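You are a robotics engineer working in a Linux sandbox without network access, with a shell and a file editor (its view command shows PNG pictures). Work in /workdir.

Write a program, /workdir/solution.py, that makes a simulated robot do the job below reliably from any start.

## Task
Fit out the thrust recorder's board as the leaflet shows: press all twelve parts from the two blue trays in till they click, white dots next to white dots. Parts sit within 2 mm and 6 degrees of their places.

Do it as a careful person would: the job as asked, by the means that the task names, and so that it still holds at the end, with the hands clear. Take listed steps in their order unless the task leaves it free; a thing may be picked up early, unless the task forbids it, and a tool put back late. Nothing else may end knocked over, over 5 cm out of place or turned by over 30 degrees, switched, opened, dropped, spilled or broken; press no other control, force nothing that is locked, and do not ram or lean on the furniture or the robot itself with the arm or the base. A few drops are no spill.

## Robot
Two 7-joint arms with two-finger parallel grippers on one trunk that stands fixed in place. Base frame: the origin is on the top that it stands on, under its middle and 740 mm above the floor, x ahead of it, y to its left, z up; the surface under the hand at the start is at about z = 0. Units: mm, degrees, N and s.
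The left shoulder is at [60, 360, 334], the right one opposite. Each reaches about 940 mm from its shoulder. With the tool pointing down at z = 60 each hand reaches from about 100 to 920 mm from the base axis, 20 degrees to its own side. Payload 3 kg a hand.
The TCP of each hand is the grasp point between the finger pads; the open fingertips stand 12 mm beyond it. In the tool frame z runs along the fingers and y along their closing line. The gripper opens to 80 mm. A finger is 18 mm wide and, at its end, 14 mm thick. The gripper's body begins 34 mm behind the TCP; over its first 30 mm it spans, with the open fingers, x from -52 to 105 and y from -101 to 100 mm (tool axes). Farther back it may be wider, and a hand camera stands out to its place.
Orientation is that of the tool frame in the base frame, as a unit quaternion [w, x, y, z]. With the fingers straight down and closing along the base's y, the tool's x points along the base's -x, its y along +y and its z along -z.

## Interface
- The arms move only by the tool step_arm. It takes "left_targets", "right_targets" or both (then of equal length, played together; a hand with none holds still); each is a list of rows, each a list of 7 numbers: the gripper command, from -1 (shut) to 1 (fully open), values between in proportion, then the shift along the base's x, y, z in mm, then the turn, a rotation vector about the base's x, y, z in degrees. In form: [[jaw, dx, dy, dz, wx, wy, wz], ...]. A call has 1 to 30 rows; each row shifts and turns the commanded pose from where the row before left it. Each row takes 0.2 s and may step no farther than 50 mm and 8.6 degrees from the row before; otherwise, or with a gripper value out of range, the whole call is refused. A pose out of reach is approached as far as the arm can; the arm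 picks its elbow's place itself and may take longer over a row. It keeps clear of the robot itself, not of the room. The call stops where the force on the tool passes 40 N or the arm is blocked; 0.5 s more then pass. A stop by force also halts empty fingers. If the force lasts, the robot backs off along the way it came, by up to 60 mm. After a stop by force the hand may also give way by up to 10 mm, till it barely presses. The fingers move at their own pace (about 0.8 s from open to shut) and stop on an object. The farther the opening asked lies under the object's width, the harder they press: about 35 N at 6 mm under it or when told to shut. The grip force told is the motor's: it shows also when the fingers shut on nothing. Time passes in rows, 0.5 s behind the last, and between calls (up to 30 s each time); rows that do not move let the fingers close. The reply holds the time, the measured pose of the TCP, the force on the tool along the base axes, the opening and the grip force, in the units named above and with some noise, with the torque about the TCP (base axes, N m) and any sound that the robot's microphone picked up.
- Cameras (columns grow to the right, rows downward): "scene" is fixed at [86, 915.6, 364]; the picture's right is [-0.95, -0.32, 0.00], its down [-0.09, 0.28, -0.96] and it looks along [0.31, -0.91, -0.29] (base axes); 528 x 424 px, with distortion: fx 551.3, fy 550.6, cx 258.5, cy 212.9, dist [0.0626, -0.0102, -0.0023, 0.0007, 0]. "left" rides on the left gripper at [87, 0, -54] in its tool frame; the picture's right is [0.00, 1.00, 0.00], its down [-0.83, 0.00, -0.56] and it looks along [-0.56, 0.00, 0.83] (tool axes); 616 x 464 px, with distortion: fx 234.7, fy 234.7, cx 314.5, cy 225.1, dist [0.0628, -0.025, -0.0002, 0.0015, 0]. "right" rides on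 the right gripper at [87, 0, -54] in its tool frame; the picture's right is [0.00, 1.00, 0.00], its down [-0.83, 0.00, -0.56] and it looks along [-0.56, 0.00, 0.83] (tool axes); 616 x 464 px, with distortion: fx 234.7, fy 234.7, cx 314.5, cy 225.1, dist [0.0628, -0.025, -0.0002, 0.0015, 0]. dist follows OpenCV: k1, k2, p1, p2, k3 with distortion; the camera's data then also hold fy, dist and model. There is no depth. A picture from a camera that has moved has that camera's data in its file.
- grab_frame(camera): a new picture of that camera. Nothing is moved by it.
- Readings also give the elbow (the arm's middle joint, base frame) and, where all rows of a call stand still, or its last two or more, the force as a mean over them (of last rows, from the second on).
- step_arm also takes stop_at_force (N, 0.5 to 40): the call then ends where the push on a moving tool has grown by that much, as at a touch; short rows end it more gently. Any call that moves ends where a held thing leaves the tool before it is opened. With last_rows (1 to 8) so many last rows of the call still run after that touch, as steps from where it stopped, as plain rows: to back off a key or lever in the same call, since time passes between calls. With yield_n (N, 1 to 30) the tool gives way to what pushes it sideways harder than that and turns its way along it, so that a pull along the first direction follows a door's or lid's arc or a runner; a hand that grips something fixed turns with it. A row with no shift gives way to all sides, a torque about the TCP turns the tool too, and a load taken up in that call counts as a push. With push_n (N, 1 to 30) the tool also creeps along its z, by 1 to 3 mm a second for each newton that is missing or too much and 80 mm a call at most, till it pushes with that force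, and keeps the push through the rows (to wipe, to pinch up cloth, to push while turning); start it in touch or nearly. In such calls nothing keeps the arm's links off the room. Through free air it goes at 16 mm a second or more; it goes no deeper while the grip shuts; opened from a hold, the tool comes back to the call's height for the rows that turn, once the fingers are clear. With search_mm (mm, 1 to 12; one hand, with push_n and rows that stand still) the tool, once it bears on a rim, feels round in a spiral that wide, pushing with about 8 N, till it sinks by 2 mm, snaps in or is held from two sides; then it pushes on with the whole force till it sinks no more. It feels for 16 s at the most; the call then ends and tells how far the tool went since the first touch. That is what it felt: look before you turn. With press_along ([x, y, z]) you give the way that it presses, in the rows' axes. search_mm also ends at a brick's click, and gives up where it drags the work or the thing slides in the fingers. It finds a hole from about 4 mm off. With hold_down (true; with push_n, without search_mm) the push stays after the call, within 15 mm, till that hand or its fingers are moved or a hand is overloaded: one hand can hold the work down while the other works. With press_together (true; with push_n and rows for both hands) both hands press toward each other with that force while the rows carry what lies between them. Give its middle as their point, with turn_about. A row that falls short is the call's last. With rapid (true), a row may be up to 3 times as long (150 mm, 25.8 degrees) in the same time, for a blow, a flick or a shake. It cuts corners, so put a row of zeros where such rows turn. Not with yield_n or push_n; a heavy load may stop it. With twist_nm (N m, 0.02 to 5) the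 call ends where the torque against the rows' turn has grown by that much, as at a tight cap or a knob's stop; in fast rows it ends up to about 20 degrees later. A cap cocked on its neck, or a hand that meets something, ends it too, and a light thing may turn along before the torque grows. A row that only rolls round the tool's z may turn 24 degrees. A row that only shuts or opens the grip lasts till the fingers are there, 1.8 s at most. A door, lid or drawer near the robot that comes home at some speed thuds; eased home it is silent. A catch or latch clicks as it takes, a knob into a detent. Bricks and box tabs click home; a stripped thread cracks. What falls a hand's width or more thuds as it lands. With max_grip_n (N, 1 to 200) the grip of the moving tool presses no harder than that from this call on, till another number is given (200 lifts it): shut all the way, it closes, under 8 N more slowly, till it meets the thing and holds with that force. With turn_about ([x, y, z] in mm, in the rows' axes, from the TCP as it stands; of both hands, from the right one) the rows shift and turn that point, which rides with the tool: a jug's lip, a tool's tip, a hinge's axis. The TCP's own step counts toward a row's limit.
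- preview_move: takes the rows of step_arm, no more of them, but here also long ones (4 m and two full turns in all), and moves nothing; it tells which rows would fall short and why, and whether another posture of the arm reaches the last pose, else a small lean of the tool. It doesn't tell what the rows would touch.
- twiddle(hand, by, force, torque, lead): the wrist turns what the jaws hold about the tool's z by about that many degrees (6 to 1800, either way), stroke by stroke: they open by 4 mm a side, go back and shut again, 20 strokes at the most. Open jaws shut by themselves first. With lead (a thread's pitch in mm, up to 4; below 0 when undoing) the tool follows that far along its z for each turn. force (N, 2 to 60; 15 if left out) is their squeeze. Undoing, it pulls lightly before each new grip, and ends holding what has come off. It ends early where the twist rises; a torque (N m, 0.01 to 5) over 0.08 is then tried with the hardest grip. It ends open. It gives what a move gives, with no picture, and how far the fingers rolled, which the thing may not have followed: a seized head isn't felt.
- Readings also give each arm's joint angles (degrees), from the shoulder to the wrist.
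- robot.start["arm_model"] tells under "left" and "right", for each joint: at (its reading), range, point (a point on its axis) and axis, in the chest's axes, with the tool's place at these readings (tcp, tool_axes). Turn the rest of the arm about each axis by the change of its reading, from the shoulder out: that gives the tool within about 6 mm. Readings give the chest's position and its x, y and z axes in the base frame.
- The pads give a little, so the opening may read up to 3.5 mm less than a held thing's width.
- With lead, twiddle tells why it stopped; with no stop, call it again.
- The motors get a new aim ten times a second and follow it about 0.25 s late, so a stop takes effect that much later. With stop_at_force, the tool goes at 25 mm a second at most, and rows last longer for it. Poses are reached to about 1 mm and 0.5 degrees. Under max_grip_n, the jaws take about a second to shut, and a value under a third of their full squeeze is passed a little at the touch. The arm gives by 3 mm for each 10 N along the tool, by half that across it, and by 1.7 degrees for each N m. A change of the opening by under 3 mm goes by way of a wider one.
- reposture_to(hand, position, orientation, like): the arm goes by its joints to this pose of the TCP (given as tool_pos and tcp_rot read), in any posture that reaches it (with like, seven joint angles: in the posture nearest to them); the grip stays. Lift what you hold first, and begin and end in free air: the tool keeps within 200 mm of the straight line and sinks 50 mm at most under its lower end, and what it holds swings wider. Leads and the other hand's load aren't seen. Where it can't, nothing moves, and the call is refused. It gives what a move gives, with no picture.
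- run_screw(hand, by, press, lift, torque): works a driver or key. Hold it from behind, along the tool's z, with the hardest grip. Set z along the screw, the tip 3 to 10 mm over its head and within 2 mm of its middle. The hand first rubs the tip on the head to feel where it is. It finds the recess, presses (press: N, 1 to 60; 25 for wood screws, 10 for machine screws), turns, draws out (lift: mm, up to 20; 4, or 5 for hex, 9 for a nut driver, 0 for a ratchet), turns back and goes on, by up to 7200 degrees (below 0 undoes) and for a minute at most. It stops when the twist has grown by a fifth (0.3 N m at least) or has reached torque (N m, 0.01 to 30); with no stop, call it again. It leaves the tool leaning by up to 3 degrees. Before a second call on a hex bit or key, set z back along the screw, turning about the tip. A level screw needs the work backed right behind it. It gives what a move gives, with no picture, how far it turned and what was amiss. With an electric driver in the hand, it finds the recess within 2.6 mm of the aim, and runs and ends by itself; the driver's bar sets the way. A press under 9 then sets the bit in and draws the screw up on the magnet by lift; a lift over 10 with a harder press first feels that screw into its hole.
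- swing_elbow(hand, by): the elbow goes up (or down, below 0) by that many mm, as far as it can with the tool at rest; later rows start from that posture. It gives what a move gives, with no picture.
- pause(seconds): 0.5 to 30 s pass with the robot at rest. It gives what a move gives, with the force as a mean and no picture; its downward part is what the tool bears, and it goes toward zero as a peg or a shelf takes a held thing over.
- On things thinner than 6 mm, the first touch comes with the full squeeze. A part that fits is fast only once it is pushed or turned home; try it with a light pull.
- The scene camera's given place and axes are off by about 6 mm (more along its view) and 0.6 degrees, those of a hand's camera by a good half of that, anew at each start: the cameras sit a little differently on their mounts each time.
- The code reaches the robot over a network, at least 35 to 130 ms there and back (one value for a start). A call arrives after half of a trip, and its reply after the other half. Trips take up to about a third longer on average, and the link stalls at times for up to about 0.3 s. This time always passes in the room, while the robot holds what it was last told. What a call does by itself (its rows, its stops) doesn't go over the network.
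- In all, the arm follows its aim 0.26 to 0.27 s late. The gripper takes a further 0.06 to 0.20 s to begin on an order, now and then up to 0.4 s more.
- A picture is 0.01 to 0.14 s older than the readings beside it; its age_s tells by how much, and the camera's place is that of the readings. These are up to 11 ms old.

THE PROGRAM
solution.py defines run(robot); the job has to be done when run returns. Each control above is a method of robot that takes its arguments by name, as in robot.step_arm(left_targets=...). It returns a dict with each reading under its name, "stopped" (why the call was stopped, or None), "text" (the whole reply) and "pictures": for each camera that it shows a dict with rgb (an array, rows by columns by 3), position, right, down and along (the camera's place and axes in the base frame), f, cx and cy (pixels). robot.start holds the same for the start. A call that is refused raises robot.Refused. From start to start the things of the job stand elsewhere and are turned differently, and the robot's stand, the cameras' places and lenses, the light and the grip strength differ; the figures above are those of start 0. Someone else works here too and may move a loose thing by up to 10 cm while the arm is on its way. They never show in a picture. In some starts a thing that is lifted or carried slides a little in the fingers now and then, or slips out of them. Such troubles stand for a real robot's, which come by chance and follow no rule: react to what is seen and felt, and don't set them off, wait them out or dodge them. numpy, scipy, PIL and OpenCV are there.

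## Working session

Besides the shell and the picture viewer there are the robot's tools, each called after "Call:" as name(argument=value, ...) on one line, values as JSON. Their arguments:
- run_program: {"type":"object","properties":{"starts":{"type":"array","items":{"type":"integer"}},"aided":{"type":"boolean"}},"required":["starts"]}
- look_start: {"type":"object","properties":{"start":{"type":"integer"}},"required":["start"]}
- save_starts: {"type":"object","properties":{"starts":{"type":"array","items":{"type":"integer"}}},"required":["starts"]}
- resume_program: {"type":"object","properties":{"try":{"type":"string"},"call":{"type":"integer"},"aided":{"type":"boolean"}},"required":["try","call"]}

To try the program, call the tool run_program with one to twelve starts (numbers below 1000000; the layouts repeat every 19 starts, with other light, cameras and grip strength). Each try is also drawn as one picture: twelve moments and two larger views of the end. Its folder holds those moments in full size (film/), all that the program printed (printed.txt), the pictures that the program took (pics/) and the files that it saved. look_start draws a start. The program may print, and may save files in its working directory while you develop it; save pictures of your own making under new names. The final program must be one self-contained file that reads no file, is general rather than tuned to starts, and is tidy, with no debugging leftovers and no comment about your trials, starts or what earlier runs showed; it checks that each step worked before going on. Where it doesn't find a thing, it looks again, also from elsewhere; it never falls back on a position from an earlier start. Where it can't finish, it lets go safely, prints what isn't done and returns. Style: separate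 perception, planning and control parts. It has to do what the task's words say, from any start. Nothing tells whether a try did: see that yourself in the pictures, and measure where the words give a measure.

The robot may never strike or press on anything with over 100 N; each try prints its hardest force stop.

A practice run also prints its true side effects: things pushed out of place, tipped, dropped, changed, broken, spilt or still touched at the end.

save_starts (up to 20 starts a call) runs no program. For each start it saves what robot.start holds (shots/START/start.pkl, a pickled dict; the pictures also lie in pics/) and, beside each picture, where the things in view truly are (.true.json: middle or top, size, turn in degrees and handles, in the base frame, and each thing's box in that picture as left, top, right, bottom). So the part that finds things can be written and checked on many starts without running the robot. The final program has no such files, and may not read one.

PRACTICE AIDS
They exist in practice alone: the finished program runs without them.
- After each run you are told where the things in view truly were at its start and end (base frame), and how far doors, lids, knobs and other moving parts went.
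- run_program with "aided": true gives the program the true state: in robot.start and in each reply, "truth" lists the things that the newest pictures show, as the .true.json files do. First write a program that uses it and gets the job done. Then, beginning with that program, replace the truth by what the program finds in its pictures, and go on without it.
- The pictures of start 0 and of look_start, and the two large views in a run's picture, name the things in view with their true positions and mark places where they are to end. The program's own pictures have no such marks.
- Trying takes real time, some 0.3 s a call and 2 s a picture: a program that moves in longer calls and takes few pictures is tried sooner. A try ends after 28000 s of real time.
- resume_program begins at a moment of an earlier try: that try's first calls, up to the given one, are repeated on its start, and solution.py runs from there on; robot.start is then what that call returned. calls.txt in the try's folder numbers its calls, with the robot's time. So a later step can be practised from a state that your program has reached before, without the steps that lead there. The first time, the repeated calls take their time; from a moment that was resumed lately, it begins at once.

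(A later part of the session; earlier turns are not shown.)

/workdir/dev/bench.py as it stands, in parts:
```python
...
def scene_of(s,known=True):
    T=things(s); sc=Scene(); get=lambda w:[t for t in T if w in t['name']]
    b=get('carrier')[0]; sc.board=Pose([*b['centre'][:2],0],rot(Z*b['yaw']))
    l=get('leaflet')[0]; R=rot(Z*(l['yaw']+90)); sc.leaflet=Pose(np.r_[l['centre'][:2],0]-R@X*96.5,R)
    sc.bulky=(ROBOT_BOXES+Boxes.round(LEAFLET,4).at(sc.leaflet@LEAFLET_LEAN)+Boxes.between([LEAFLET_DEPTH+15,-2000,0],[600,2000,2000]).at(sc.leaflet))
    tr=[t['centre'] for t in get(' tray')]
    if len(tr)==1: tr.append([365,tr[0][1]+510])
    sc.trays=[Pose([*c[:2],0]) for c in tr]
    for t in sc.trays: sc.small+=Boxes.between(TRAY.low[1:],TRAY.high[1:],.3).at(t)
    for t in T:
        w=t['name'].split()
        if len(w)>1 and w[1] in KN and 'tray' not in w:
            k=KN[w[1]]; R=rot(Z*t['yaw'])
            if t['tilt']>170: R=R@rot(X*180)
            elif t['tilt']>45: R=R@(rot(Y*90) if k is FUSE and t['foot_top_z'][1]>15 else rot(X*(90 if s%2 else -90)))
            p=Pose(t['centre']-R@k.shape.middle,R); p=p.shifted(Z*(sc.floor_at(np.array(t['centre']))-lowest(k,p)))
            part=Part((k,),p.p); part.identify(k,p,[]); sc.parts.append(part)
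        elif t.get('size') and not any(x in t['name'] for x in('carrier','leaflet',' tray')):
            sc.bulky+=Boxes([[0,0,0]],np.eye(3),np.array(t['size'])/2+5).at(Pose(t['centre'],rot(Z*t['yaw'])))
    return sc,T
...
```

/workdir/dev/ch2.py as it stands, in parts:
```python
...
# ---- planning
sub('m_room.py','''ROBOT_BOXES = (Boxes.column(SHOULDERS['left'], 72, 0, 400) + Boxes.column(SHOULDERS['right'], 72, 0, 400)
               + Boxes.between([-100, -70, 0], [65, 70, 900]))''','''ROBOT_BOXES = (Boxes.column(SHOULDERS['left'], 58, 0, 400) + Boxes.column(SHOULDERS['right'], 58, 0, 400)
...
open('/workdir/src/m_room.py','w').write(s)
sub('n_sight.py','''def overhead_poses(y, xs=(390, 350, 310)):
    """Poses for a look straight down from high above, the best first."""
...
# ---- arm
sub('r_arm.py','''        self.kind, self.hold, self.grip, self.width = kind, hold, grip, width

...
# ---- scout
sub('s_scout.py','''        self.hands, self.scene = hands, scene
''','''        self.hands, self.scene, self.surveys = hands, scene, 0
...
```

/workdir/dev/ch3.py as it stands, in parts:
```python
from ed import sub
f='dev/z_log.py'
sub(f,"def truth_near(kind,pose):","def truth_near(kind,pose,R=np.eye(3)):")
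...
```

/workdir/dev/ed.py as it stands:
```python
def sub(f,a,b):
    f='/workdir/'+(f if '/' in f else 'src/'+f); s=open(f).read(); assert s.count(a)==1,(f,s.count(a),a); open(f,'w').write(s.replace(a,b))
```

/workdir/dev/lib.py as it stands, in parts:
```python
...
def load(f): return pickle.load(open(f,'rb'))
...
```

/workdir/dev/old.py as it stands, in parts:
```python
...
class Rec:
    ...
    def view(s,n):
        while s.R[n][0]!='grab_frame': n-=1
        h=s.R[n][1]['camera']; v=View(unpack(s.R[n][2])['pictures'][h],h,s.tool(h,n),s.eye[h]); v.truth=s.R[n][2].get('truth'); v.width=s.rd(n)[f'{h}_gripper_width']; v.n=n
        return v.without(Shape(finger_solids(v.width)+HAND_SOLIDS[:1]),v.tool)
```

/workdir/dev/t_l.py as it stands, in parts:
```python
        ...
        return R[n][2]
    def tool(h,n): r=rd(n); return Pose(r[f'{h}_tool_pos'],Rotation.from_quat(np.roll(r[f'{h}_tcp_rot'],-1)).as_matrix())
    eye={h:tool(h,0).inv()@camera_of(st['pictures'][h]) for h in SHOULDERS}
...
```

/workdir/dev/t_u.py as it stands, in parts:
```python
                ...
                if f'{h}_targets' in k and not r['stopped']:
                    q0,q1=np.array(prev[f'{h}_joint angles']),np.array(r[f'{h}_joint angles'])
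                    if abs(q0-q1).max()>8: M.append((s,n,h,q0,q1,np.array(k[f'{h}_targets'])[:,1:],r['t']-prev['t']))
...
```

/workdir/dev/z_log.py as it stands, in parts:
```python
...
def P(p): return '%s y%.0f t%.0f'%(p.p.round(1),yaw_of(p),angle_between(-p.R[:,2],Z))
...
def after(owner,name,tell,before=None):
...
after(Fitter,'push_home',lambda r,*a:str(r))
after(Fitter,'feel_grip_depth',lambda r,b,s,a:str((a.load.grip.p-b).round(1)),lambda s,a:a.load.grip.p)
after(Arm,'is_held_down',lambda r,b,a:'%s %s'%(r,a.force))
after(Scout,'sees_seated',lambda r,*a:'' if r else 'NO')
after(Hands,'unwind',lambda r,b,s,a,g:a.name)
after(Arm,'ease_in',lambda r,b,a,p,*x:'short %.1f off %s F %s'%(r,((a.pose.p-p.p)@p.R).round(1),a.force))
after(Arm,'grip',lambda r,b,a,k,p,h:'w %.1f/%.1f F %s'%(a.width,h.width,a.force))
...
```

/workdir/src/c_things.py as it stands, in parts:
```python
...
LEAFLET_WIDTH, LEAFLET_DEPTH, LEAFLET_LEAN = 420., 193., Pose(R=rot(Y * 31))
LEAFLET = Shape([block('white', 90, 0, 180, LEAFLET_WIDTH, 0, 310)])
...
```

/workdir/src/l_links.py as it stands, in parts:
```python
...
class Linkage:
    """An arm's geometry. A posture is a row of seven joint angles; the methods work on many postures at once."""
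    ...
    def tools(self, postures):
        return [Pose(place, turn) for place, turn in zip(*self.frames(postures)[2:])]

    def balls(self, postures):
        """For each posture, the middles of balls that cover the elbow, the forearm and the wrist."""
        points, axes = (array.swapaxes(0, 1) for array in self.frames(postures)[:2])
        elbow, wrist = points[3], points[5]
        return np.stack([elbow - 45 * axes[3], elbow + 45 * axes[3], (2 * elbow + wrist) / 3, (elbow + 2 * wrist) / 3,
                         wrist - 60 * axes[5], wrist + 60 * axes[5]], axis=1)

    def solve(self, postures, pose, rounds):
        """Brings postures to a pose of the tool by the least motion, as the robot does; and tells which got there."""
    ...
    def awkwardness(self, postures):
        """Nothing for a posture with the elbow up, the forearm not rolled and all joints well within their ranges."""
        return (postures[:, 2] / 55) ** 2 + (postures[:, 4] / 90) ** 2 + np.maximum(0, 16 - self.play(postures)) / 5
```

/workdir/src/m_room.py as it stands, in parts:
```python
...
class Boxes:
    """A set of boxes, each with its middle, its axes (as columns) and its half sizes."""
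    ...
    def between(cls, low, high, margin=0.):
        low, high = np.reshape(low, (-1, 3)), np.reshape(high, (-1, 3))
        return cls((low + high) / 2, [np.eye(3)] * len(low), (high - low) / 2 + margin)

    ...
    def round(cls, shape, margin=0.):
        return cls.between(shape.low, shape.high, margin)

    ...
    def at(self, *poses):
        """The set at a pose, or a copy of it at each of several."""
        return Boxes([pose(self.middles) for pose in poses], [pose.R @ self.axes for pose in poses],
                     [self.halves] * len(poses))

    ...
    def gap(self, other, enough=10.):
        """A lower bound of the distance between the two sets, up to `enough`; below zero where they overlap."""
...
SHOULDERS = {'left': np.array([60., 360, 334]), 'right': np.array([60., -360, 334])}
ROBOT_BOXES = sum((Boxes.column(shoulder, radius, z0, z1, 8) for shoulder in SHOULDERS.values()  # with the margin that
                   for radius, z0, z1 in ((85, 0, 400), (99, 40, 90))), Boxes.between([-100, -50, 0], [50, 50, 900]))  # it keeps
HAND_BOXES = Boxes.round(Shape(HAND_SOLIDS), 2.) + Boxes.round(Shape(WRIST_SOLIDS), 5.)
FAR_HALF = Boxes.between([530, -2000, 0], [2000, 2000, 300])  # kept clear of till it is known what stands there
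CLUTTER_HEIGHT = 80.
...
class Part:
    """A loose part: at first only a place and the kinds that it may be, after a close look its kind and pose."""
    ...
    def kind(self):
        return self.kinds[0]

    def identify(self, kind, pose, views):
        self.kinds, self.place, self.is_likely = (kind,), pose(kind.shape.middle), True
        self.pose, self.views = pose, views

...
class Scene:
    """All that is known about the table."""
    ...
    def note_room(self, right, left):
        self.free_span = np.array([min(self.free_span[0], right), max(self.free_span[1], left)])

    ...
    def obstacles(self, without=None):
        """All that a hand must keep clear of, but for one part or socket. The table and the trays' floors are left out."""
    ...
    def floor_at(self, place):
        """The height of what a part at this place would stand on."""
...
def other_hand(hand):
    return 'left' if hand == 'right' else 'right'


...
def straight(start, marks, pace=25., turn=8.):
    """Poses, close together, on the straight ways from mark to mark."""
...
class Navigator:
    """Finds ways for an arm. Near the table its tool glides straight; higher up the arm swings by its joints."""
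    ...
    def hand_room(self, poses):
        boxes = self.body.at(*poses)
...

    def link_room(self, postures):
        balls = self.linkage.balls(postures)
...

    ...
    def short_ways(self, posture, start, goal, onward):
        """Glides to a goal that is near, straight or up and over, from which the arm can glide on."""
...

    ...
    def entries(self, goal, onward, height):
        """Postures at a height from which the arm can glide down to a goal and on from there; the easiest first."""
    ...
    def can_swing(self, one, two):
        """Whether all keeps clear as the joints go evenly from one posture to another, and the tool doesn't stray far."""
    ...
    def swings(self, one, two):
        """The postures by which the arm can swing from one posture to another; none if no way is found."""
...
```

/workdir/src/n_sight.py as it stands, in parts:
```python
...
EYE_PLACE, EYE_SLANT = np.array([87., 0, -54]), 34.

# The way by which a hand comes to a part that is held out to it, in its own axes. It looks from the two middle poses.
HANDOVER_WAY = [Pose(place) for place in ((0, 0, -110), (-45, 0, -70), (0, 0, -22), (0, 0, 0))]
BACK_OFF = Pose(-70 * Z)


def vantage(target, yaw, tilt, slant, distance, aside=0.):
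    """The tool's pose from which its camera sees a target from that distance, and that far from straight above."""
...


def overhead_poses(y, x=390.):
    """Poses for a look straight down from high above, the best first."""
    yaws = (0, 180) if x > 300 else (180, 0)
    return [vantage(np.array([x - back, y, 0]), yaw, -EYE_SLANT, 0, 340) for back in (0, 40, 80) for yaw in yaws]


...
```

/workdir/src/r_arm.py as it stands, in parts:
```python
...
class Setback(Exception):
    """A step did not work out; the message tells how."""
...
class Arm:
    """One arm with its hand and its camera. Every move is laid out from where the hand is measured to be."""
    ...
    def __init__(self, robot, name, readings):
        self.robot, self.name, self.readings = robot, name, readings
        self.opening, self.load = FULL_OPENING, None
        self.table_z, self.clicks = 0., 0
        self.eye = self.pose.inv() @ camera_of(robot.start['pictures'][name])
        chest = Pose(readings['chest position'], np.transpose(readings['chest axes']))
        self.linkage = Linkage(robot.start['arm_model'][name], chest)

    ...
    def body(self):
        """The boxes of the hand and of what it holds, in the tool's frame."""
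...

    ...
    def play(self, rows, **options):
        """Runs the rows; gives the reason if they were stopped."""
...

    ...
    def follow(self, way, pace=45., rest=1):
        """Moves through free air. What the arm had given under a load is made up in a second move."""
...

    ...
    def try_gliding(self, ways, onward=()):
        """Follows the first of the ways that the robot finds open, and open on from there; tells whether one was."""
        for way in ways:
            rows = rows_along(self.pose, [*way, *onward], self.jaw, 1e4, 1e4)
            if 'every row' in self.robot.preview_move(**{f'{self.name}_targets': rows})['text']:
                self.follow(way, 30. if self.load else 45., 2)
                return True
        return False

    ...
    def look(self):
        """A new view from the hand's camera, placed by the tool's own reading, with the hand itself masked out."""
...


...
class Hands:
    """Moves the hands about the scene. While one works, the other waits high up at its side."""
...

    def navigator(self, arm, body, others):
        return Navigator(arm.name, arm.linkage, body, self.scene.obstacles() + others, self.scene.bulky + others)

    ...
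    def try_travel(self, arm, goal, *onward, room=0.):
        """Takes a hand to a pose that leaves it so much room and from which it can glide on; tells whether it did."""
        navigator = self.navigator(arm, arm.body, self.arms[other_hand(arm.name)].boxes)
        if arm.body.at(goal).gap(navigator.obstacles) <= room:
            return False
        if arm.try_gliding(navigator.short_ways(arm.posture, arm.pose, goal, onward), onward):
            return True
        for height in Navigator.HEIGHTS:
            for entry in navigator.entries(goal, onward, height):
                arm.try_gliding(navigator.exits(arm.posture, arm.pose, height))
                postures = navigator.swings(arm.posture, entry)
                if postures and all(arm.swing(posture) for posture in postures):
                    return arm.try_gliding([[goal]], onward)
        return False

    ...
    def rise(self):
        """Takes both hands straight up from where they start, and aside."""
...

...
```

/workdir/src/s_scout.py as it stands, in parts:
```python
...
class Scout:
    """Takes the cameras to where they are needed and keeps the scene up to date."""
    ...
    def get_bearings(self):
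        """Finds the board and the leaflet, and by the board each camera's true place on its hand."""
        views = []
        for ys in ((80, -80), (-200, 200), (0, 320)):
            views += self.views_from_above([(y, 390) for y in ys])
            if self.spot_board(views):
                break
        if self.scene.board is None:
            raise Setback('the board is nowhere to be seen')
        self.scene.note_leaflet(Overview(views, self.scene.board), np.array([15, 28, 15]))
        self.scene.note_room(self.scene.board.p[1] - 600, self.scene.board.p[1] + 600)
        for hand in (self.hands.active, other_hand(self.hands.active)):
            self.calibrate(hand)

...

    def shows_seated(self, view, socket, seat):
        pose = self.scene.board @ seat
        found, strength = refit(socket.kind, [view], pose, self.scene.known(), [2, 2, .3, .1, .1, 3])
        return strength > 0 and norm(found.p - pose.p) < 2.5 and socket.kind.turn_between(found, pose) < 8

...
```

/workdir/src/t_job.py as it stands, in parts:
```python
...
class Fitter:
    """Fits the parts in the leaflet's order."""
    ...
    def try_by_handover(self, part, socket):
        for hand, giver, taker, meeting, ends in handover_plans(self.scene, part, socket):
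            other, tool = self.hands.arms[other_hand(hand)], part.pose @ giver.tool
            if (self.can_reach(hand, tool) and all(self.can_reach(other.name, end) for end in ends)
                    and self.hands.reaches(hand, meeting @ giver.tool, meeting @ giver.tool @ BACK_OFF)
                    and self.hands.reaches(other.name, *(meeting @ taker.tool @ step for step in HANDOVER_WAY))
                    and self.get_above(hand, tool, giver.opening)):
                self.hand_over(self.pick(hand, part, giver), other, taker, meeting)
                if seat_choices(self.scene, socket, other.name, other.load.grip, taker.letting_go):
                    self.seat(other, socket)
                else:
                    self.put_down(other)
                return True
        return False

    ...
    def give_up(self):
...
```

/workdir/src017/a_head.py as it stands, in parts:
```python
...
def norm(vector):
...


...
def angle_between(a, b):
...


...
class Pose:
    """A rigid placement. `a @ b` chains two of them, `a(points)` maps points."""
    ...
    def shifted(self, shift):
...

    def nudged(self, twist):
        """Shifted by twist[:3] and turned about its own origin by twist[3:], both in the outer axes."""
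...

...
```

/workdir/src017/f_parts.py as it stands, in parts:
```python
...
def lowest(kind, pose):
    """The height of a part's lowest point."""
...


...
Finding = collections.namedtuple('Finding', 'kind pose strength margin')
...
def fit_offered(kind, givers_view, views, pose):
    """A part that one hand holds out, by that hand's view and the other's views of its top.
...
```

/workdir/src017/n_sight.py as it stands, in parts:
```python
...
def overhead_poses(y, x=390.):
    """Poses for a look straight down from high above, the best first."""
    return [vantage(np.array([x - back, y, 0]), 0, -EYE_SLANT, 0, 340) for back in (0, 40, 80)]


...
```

```bash
cd /workdir/dev; export OMP_NUM_THREADS=1; python3 - <<'E'
from ed import sub
sub('n_sight.py','''# The way by which a hand comes to a part that is held out to it, in its own axes. It looks from the two middle poses.
HANDOVER_WAY = [Pose(place) for place in ((0, 0, -110), (-45, 0, -70), (0, 0, -22), (0, 0, 0))]
BACK_OFF = Pose(-70 * Z)
''','''# Between the hands, in their own axes: where the taker starts, the two poses that it looks from, and the giver's retreat.
STAND_OFF, LOOK_ASKANCE, LOOK_CLOSE, BACK_OFF = (Pose([x, 0, -z]) for x, z in ((0, 110), (-45, 70), (0, 22), (0, 70)))
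''')
f='t_job.py'
sub(f,"*(meeting @ taker.tool @ step for step in HANDOVER_WAY))","meeting @ taker.tool @ STAND_OFF, meeting @ taker.tool)")
sub(f,'''        views = []
        far, aside, near, end = (pose @ taker.tool @ step for step in HANDOVER_WAY)
        if not self.hands.try_travel(other, far, aside, near, end, room=3.):
            raise Setback(f'the {other.name} hand cannot get at the {kind.name}')
        for station in (aside, near):
            if not self.hands.try_travel(other, station, room=3.) and station is near:
                raise Setback(f'the {other.name} hand cannot get near the {kind.name}')
            views.append(other.look().unmasked())
        pose, facing, dot = fit_offered(kind, givers_view, views, pose)
''','''        views = self.scout.views_of_offered(other, pose @ taker.tool)
        pose, facing, dot = fit_offered(kind, givers_view, views, pose)
''')
sub('s_scout.py','''    def shows_seated(''','''    def views_of_offered(self, arm, tool):
        """Takes a hand to just short of a pose at which it can take a part from the other. Gives two views on the way."""
        if self.hands.try_travel(arm, tool @ STAND_OFF, tool @ LOOK_CLOSE):
            self.hands.try_hop(arm, tool @ LOOK_ASKANCE, room=3.)
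            view = arm.look()
            if self.hands.try_hop(arm, tool @ LOOK_CLOSE, room=3.):
                return [view.unmasked(), arm.look().unmasked()]
        raise Setback(f'the {arm.name} hand cannot get at what the other holds out')

    def shows_seated(''')
f='r_arm.py'
s=open('../src/'+f).read()
a=s.index('    def navigator('); b=s.index('        for height in Navigator.HEIGHTS')
s=s[:a]+'''    def navigator(self, arm):
        other = self.arms[other_hand(arm.name)].boxes
        return Navigator(arm.name, arm.linkage, arm.body, self.scene.obstacles() + other, self.scene.bulky + other)

    def reaches(self, hand, goal, *onward):
        """Whether an arm has a posture for a pose and for gliding on from there, once the other arm is out of its way."""
        navigator = Navigator(hand, self.arms[hand].linkage, HAND_BOXES, self.scene.obstacles(), self.scene.bulky)
        return bool(navigator.entries(goal, onward, Navigator.HEIGHTS[0]))

    def try_hop(self, arm, goal, *onward, room=0.):
        """As try_travel, for a goal so near that the hand can glide there."""
        navigator = self.navigator(arm)
        return (arm.body.at(goal).gap(navigator.obstacles) > room
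                and arm.try_gliding(navigator.short_ways(arm.posture, arm.pose, goal, onward), onward))

    def try_travel(self, arm, goal, *onward, room=0.):
        """Takes a hand to a pose that leaves it so much room and from which it can glide on; tells whether it did."""
        navigator = self.navigator(arm)
        if arm.body.at(goal).gap(navigator.obstacles) <= room:
            return False
        if self.try_hop(arm, goal, *onward):
            return True
'''+s[b:]
open('../src/'+f,'w').write(s)
sub('dev/z_log.py',"after(Hands,'unwind',lambda r,b,s,a,g:a.name)\n","after(Hands,'try_travel',lambda r,b,s,a,g,*x,**k:'' if r else 'NO %s %s'%(a.name,P(g)))\nafter(Arm,'swing',lambda r,b,a,q:'%s off %s'%(q.round(),(a.posture-q).round()) if r and abs(a.posture-q).max()>12 else '')\n")
sub('dev/z_log.py',"after(Fitter,'feel_grip_depth',lambda r,b,s,a:str((a.load.grip.p-b).round(1)),lambda s,a:a.load.grip.p)\n","")
sub('dev/bench.py',"sc.bulky=(ROBOT_BOXES+Boxes.round","sc.note_room(sc.leaflet.p[1]-735,sc.leaflet.p[1]+700); sc.standing=(Boxes.round")
sub('dev/bench.py',"sc.bulky+=","sc.standing+=")
E
cat > mock.py <<'E'
"""the whole job on a kinematic mock with true perception"""
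import lib,time,traceback
from bench import *
np.set_printoptions(precision=0,suppress=True,linewidth=200)
V=os.environ.get('V')
class Mock:
    class Refused(Exception): pass
    def __init__(s,n):
        s.start=load(f'/workdir/shots/{n}/start.pkl'); st=s.start; chest=Pose(st['chest position'],np.transpose(st['chest axes']))
        s.L={h:Linkage(st['arm_model'][h],chest) for h in SHOULDERS}; s.q={h:np.array(st[f'{h}_joint angles']) for h in s.L}; s.w={h:80 for h in s.L}; s.held={h:0 for h in s.L}
        s.t=0; s.count=collections.Counter(); s.world,_=scene_of(n); s.least=99; s.awk=0; s.worst=''
    def reply(s):
        r={'stopped':None,'text':'','t':s.t}
        for h in s.L:
            p=s.L[h].tools(s.q[h])[0]; r.update({f'{h}_tool_pos':p.p,f'{h}_tcp_rot':np.roll(Rotation.from_matrix(p.R).as_quat(),1),f'{h}_joint angles':s.q[h],f'{h}_gripper_width':s.w[h],f'{h}_ft_force':np.zeros(3)})
        return r
    def run(s,k):
        key=[x for x in k if x.endswith('targets')][0]; h=key[:-8]; L=s.L[h]; q=s.q[h]; pose=L.tools(q)[0]; ok=True; Q=[]
        for row in k[key]:
            goal=pose.nudged(np.array(row[1:]))
            for p in straight(pose,[goal],15,4):
                n,there=L.solve(q,p,3)
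                if there[0] and L.play(n)[0]>0: q=n[0]
                else: ok=False
                Q.append(q)
            pose=goal
        return h,np.array(Q),ok,k[key]
    def watch(s,h,Q):
        b=s.L[h].balls(Q); y=s.world.leaflet.p[1]; room=b[...,1].min()-65-(y-750)
        s.least=min(s.least,room); s.awk=max(s.awk,s.L[h].awkwardness(Q[-1:])[0])
    def step_arm(s,**k):
        h,Q,ok,rows=s.run(k); s.q[h]=Q[-1]; s.t+=.2*len(rows)+.5; s.w[h]=max((rows[-1][0]+1)*40,s.held[h]); s.count['step']+=1; s.watch(h,Q); return s.reply()
    def preview_move(s,**k):
        s.count['pv']+=1; ok=s.run(k)[2]; s.count['pvno']+=not ok; return {'text':'every row' if ok else 'short'}
    def reposture_to(s,hand,position,orientation,like):
        s.watch(hand,np.linspace(s.q[hand],like,20)); s.t+=.8+abs(like-s.q[hand]).max()/42; s.q[hand]=np.array(like); s.count['swing']+=1; return s.reply()
class Seen:
    def __init__(s,a): s.hand=a.name; s.camera=a.pose@a.eye
    def unmasked(s): return s
def say(*a): OUT.append(' '.join(map(str,a))); V and print(OUT[-1],flush=True)
def true_part(place,kinds): return min((p for p in M.world.parts if p.kind in kinds),key=lambda p:norm(p.place-place))
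Arm.look=lambda a:(M.count.update(['look']),Seen(a))[1]
Scout.plain=lambda s,v:v; Scout.follow_board=lambda s,v:True; Scout.confirm=lambda *a:None; Scout.check_grip=lambda s,a:Seen(a); Scout.sees_seated=lambda *a:True
def spot(s,v): s.scene.board=M.world.board; return len(v)>0
Scout.spot_board=spot
def leaf(s,o,m):
    s.leaflet=M.world.leaflet; s.standing=Boxes.round(LEAFLET,m).at(s.leaflet@LEAFLET_LEAN)+Boxes.between([LEAFLET_DEPTH+15,-2000,0],[600,2000,2000]).at(s.leaflet)
def all_(s,o):
    w=M.world; s.standing,s.small,s.trays=w.standing,w.small,w.trays; s.note_room(*w.free_span); s.parts=[Part((p.kind,),p.place) for p in w.parts]
    if len(o)<8: say('survey',len(o))
Scene.note_leaflet=leaf; Scene.note_all=all_; lib.Overview=lambda v,b:v
def cal(v,e,b):
    if len(v)<6: say('calib',len(v))
    return e,M.world.board,1
lib.calibrate=cal
def rec(kinds,views,place,*a): p=true_part(place,kinds); return Finding(p.kind,p.pose,4,.3)
lib.recognise=rec; lib.fit_offered=lambda k,g,v,p:(p,Pose(),999)
_fh=Scout.feel_table_height; Scout.feel_table_height=lambda s,a:0*_fh(s,a)
_grip=Arm.grip
def grip(a,kind,pose,hold):
    M.held[a.name]=hold.width-1; _grip(a,kind,pose,hold)
    if pose.p[2]<60: M.world.parts.remove(true_part(pose.p,(kind,)))
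Arm.grip=grip
_rel=Arm.release
def rel(a,w=0):
    l=a.load; M.held[a.name]=0; _rel(a,w)
    if w==2:
        p=a.pose@l.grip; p=p.shifted(Z*(M.world.floor_at(p.p)-lowest(l.kind,p))); part=Part((l.kind,),p.p); part.identify(l.kind,p,[]); M.world.parts.append(part); say('moved',l.kind.name[:4],a.name[0],'t%.0f'%angle_between(-a.pose.R[:,2],Z))
Arm.release=rel
def press(a,goal,*x): a.follow([goal]); return True,0
Arm.press=press
_drag=Fitter.drag
def drag(s,arm,part,touch,shift):
    _drag(s,arm,part,touch,shift); p=true_part(part.place,part.kinds); p.identify(p.kind,p.pose.shifted(shift*.9),[]); say('drag',p.kind.name[:4],p.place[:2],arm.name[0],'t%.0f'%angle_between(-(part.pose@touch).R[:,2],Z))
Fitter.drag=drag
_tt=Hands.try_travel
def tt(s,a,g,*x,**k):
    r=_tt(s,a,g,*x,**k); M.count['no']+=not r
    if V and not r: print('   no',a.name,g.p,sys._getframe(1).f_code.co_name,sys._getframe(2).f_code.co_name)
    return r
Hands.try_travel=tt
lib.print=say; Fitter.ATTEMPTS=6
_fit=Fitter.fit
def fit(s,k):
    try: _fit(s,k)
    except Setback as e: say('SKIP',k.label); s.give_up()
Fitter.fit=fit
for n in map(int,sys.argv[1:]):
    M=Mock(n); OUT=[]; t=time.process_time()
    try: lib.run(M)
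    except Exception: traceback.print_exc()
    print(n,'t%.0f cpu%.0f'%(M.t,time.process_time()-t),' '.join(f'{k}{v}' for k,v in M.count.items()),'wall%.0f awk%.1f'%(M.least,M.awk),'|',' | '.join(f'{k} x{v}' if v>1 else k for k,v in collections.Counter(OUT).items())[:500],flush=True)
E
ls ../shots | sort -n | tr '\n' ' '; V=1 timeout 550 python3 mock.py 0
```

```text
0 1 2 3 4 5 6 7 8 9 10 11 12 13 14 15 16 17 18    no left [432.  80. 247.] view_from views_from_above
   no right [432. -80. 247.] view_from views_from_above
moved curr r t33
moved cloc l t33
moved disp r t22
all twelve parts are in
0 t653 cpu57 step332 swing91 pv159 pvno0 no2 look58 wall99 awk5.0 | moved curr r t33 | moved cloc l t33 | moved disp r t22 | all twelve parts are in
```

```bash
cd /workdir/dev; export OMP_NUM_THREADS=1; cat > t_n.py <<'E'
import sys; sys.argv=sys.argv[:1]
exec(open('mock.py').read())
M=Mock(0); OUT=[]; f=Fitter(M); H=f.hands; H.rise(); a=H.arms['left']; print(a.posture,H.arms['right'].posture)
for g in overhead_poses(80)[:4]:
  N=H.navigator(a); print(g.p,a.body.at(g).gap(N.obstacles,50))
  for e in N.entries(g,(),110):
    Q=np.linspace(a.posture,e,30); T=a.linkage.tools(Q); pl=np.array([t.p for t in T])
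    print('  ',e,N.can_swing(a.posture,e),len(N.swings(a.posture,e)),N.link_room(Q).min(),N.hand_room(T),np.linalg.norm(pl-np.linspace(pl[0],pl[-1],30),axis=1).max())
E
python3 t_n.py; (python3 mock.py 1 2 3 4 5 6 7 8 9 > m1.txt &  python3 mock.py 10 11 12 13 14 15 16 17 18 > m2.txt; wait) & sleep 1; echo started
```

```text
[  3. -36.  -0. 102.  -0. 113.   2.] [  2. -36.  -0. 102.  -0. 113.   2.]
[432.  80. 247.] 1.2174487623510117
   [ 31.   9.  -1. 118.  17.  83.  24.] True 1 19.963168885402126 1.215164954824047 76.31086997491671
   [ 11.  10.  19. 118.  14.  82.  26.] True 1 21.65991813374842 1.215164946306146 76.75436501986538
   [ 57.  11. -28. 118.  20.  84.  20.] False 2 5.55536017117322 1.2151649736825334 76.41535713637582
[348.  80. 247.] 50
   [ 37. -25.  10. 163. -52.  26. -88.] True 1 10.990032447904525 21.0 130.71563447687376
   [  16.  -29.   34.  166.  -30.   19. -103.] True 1 21.65991813374842 21.0 111.22570220061858
   [   7.  -34.   48.  167.   -9.   16. -118.] True 1 21.65991813374842 21.0 102.5271242826786
[392.  80. 247.] 29.594479198737417
   [ 30.   4.   2. 126.  18.  81.  25.] True 1 20.4032564361043 21.0 78.34736937326747
   [ 10.   4.  22. 126.  16.  80.  26.] True 1 21.65991813374842 21.0 78.86696596151687
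   [ 58.   4. -25. 125.  19.  81.  24.] False 2 3.486868243403819 21.0 79.14957029438871
[308.  80. 247.] 50
   [ 28. -34.  29. 169. -30.  24. -99.] True 1 21.65991813374842 21.0 107.39709839412626
   [   8.  -47.   61.  170.   24.   23. -136.] True 1 7.414046417024608 21.0 128.2521004780018
started
```

```bash
cd /workdir/dev; export OMP_NUM_THREADS=1; python3 - <<'E'
from ed import sub
sub('n_sight.py','''    yaws = (0, 180) if x > 300 else (180, 0)
    return [vantage(np.array([x - back, y, 0]), yaw, -EYE_SLANT, 0, 340) for back in (0, 40, 80) for yaw in yaws]''','''    return [vantage(np.array([x - back, y, 0]), 0, -EYE_SLANT, 0, 340) for back in (0, 40, 80)]''')
sub('m_room.py',"Boxes.between([530, -2000, 0]","Boxes.between([545, -2000, 0]")
E
sleep 560; cat m1.txt m2.txt
```

```text
1 t772 cpu89 step384 swing120 pv191 pvno2 no4 look80 wall99 awk7.0 | moved ampl r t0 | moved curr r t0 | drag proc [296. 132.] r t0 | drag buzz [444. 268.] l t0 | moved buzz l t0 | moved term l t0 | all twelve parts are in
2 t642 cpu59 step317 swing97 pv158 pvno4 no2 look56 wall99 awk6.7 | moved fuse r t0 | moved proc l t45 | all twelve parts are in
3 t850 cpu65 step384 swing187 pv238 pvno1 no3 look132 wall99 awk7.9 | moved fuse r t33 | POWER: the right hand did not get where it was sent (out of reach) | POWER: no terminal plug is to be seen x5 | SKIP POWER | not done: POWER
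4 t589 cpu35 step287 swing89 pv144 pvno0 no2 look52 wall99 awk6.7 | all twelve parts are in
5 t952 cpu55 step450 swing207 pv270 pvno0 no2 look148 wall99 awk4.4 | moved ampl r t45 | drag curr [ 202. -334.] r t54 | moved curr l t22 | moved cloc l t0 | POWER: the right hand did not get where it was sent (out of reach) | POWER: no terminal plug is to be seen x5 | SKIP POWER | not done: POWER
6 t1050 cpu62 step431 swing235 pv270 pvno1 no33 look152 wall99 awk6.8 | drag ampl [422. 440.] l t0 | FUSE: no fuse is to be seen x6 | SKIP FUSE | moved proc l t0 | moved rela r t45 | moved term r t0 | not done: FUSE
7 t736 cpu48 step362 swing118 pv181 pvno2 no4 look68 wall99 awk8.2 | moved curr r t0 | drag cloc [300. 266.] r t0 | moved rela r t33 | moved term l t0 | moved term l t12 | all twelve parts are in
8 t741 cpu43 step356 swing121 pv180 pvno4 no6 look68 wall99 awk3.9 | moved ampl l t12 | drag fuse [ 244. -234.] l t0 | moved fuse l t0 | moved term l t22 | all twelve parts are in
9 t1283 cpu74 step538 swing367 pv423 pvno3 no5 look283 wall99 awk6.6 | FUSE: no fuse is to be seen x6 | SKIP FUSE | CLOCK: there is no way to take the clock module x6 | SKIP CLOCK | BUZZER: no buzzer is to be seen x6 | SKIP BUZZER | moved term r t0 | POWER: the left hand did not get where it was sent (out of reach) | not done: FUSE, CLOCK, BUZZER
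10 t636 cpu65 step314 swing94 pv153 pvno2 no4 look56 wall99 awk5.2 | moved ampl r t45 | moved term l t0 | all twelve parts are in
11 t682 cpu71 step332 swing106 pv161 pvno1 no4 look58 wall99 awk6.2 | moved ampl l t33 | moved ampl r t45 | moved term r t45 | all twelve parts are in
12 t622 cpu57 step307 swing98 pv153 pvno2 no5 look54 wall99 awk8.7 | moved curr r t22 | moved term r t0 | all twelve parts are in
13 t826 cpu55 step388 swing175 pv242 pvno1 no3 look140 wall99 awk3.5 | moved proc r t33 | BUZZER: no buzzer is to be seen x6 | SKIP BUZZER | moved term l t22 | not done: BUZZER
14 t603 cpu51 step315 swing86 pv150 pvno1 no3 look56 wall99 awk6.8 | moved buzz r t22 | moved term l t12 x2 | all twelve parts are in
15 t681 cpu52 step346 swing105 pv171 pvno0 no2 look66 wall99 awk7.5 | CPU: the left hand did not get where it was sent (out of reach) | moved proc l t12 | moved buzz l t22 | moved term r t0 | all twelve parts are in
16 t706 cpu41 step345 swing120 pv179 pvno7 no6 look66 wall99 awk7.0 | moved ampl l t0 | drag curr [ 241. -102.] l t0 | moved cloc r t45 | moved term r t0 | all twelve parts are in
17 t731 cpu46 step357 swing109 pv175 pvno0 no2 look68 wall99 awk6.8 | moved curr l t12 | moved proc l t33 | drag term [413.  50.] r t0 | moved term r t0 x2 | all twelve parts are in
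18 t1040 cpu52 step472 swing245 pv315 pvno0 no2 look197 wall17 awk7.3 | calib 5 | moved buzz l t45 | BUZZER: the left hand did not get where it was sent (out of reach) | BUZZER: no buzzer is to be seen x4 | SKIP BUZZER | DISPLAY: the left hand did not get where it was sent (out of reach) | DISPLAY: no display is to be seen x5 | SKIP DISPLAY | moved term r t0 | not done: BUZZER, DISPLAY
```

```bash
cd /workdir; ls; ls src dev; wc -l src/*; cat dev/mk.sh
```

```text
__pycache__
dev
pics
runs
shots
solution.py
src
src015
src017
start0
dev:
a.log
b.log
ba0.py
ba1.py
base.py
bench.py
bfit.log
bfit.py
boardA.png
boardB.png
boardC.png
cal0.py
cal4.pkl
cals.pkl
cam.py
ch1.py
ch2.py
ch3.py
closefits.pkl
col.py
col2.py
colours.pkl
crops.py
dump
ed.py
grips0.pkl
kin.py
leafL0.png
leafL1.png
leafL2.png
leafL3.png
leafR0.png
leafR1.png
lg.sh
lib.py
m1.txt
m2.txt
mfit.py
mfit2.log
mfit2.py
mfit3.py
mk.sh
mock.py
old.py
parts_fit.pkl
pics.py
rec.txt
replay.py
scenes.png
show.py
t_a.py
t_b.py
t_c.py
t_c2.py
t_cal.py
t_dump.py
t_e.py
t_f.py
t_fit.py
t_g.py
t_grip.py
t_h.py
t_h2.py
t_i.py
t_j.py
t_k.py
t_l.py
t_m.py
t_n.py
t_o.py
t_one.py
t_p.py
t_pl2.py
t_plan.py
t_q.py
t_r.py
t_rec.py
t_s.py
t_s2.py
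t_sur.py
t_sv.py
t_u.py
t_v.py
t_x.py
tab.py
tab.txt
v.png
v1.png
v2.png
x_1.py
x_2.py
x_common.py
x_data.py
x_rep.py
z_log.py

src:
a_head.py
b_shape.py
c_things.py
d_view.py
e_board.py
f_parts.py
g_survey.py
l_links.py
m_room.py
n_sight.py
o_holds.py
p_plans.py
r_arm.py
s_scout.py
t_job.py
    92 src/a_head.py
    86 src/b_shape.py
   169 src/c_things.py
   221 src/d_view.py
   157 src/e_board.py
   218 src/f_parts.py
   138 src/g_survey.py
    68 src/l_links.py
   363 src/m_room.py
    78 src/n_sight.py
   117 src/o_holds.py
   152 src/p_plans.py
   281 src/r_arm.py
   188 src/s_scout.py
   262 src/t_job.py
  2590 total
#!/bin/bash
# usage: mk.sh [extra files]  -> solution.py
cd /workdir; cat src/[a-y]_*.py "$@" > solution.py; python3 -m py_compile solution.py && wc -l solution.py
```

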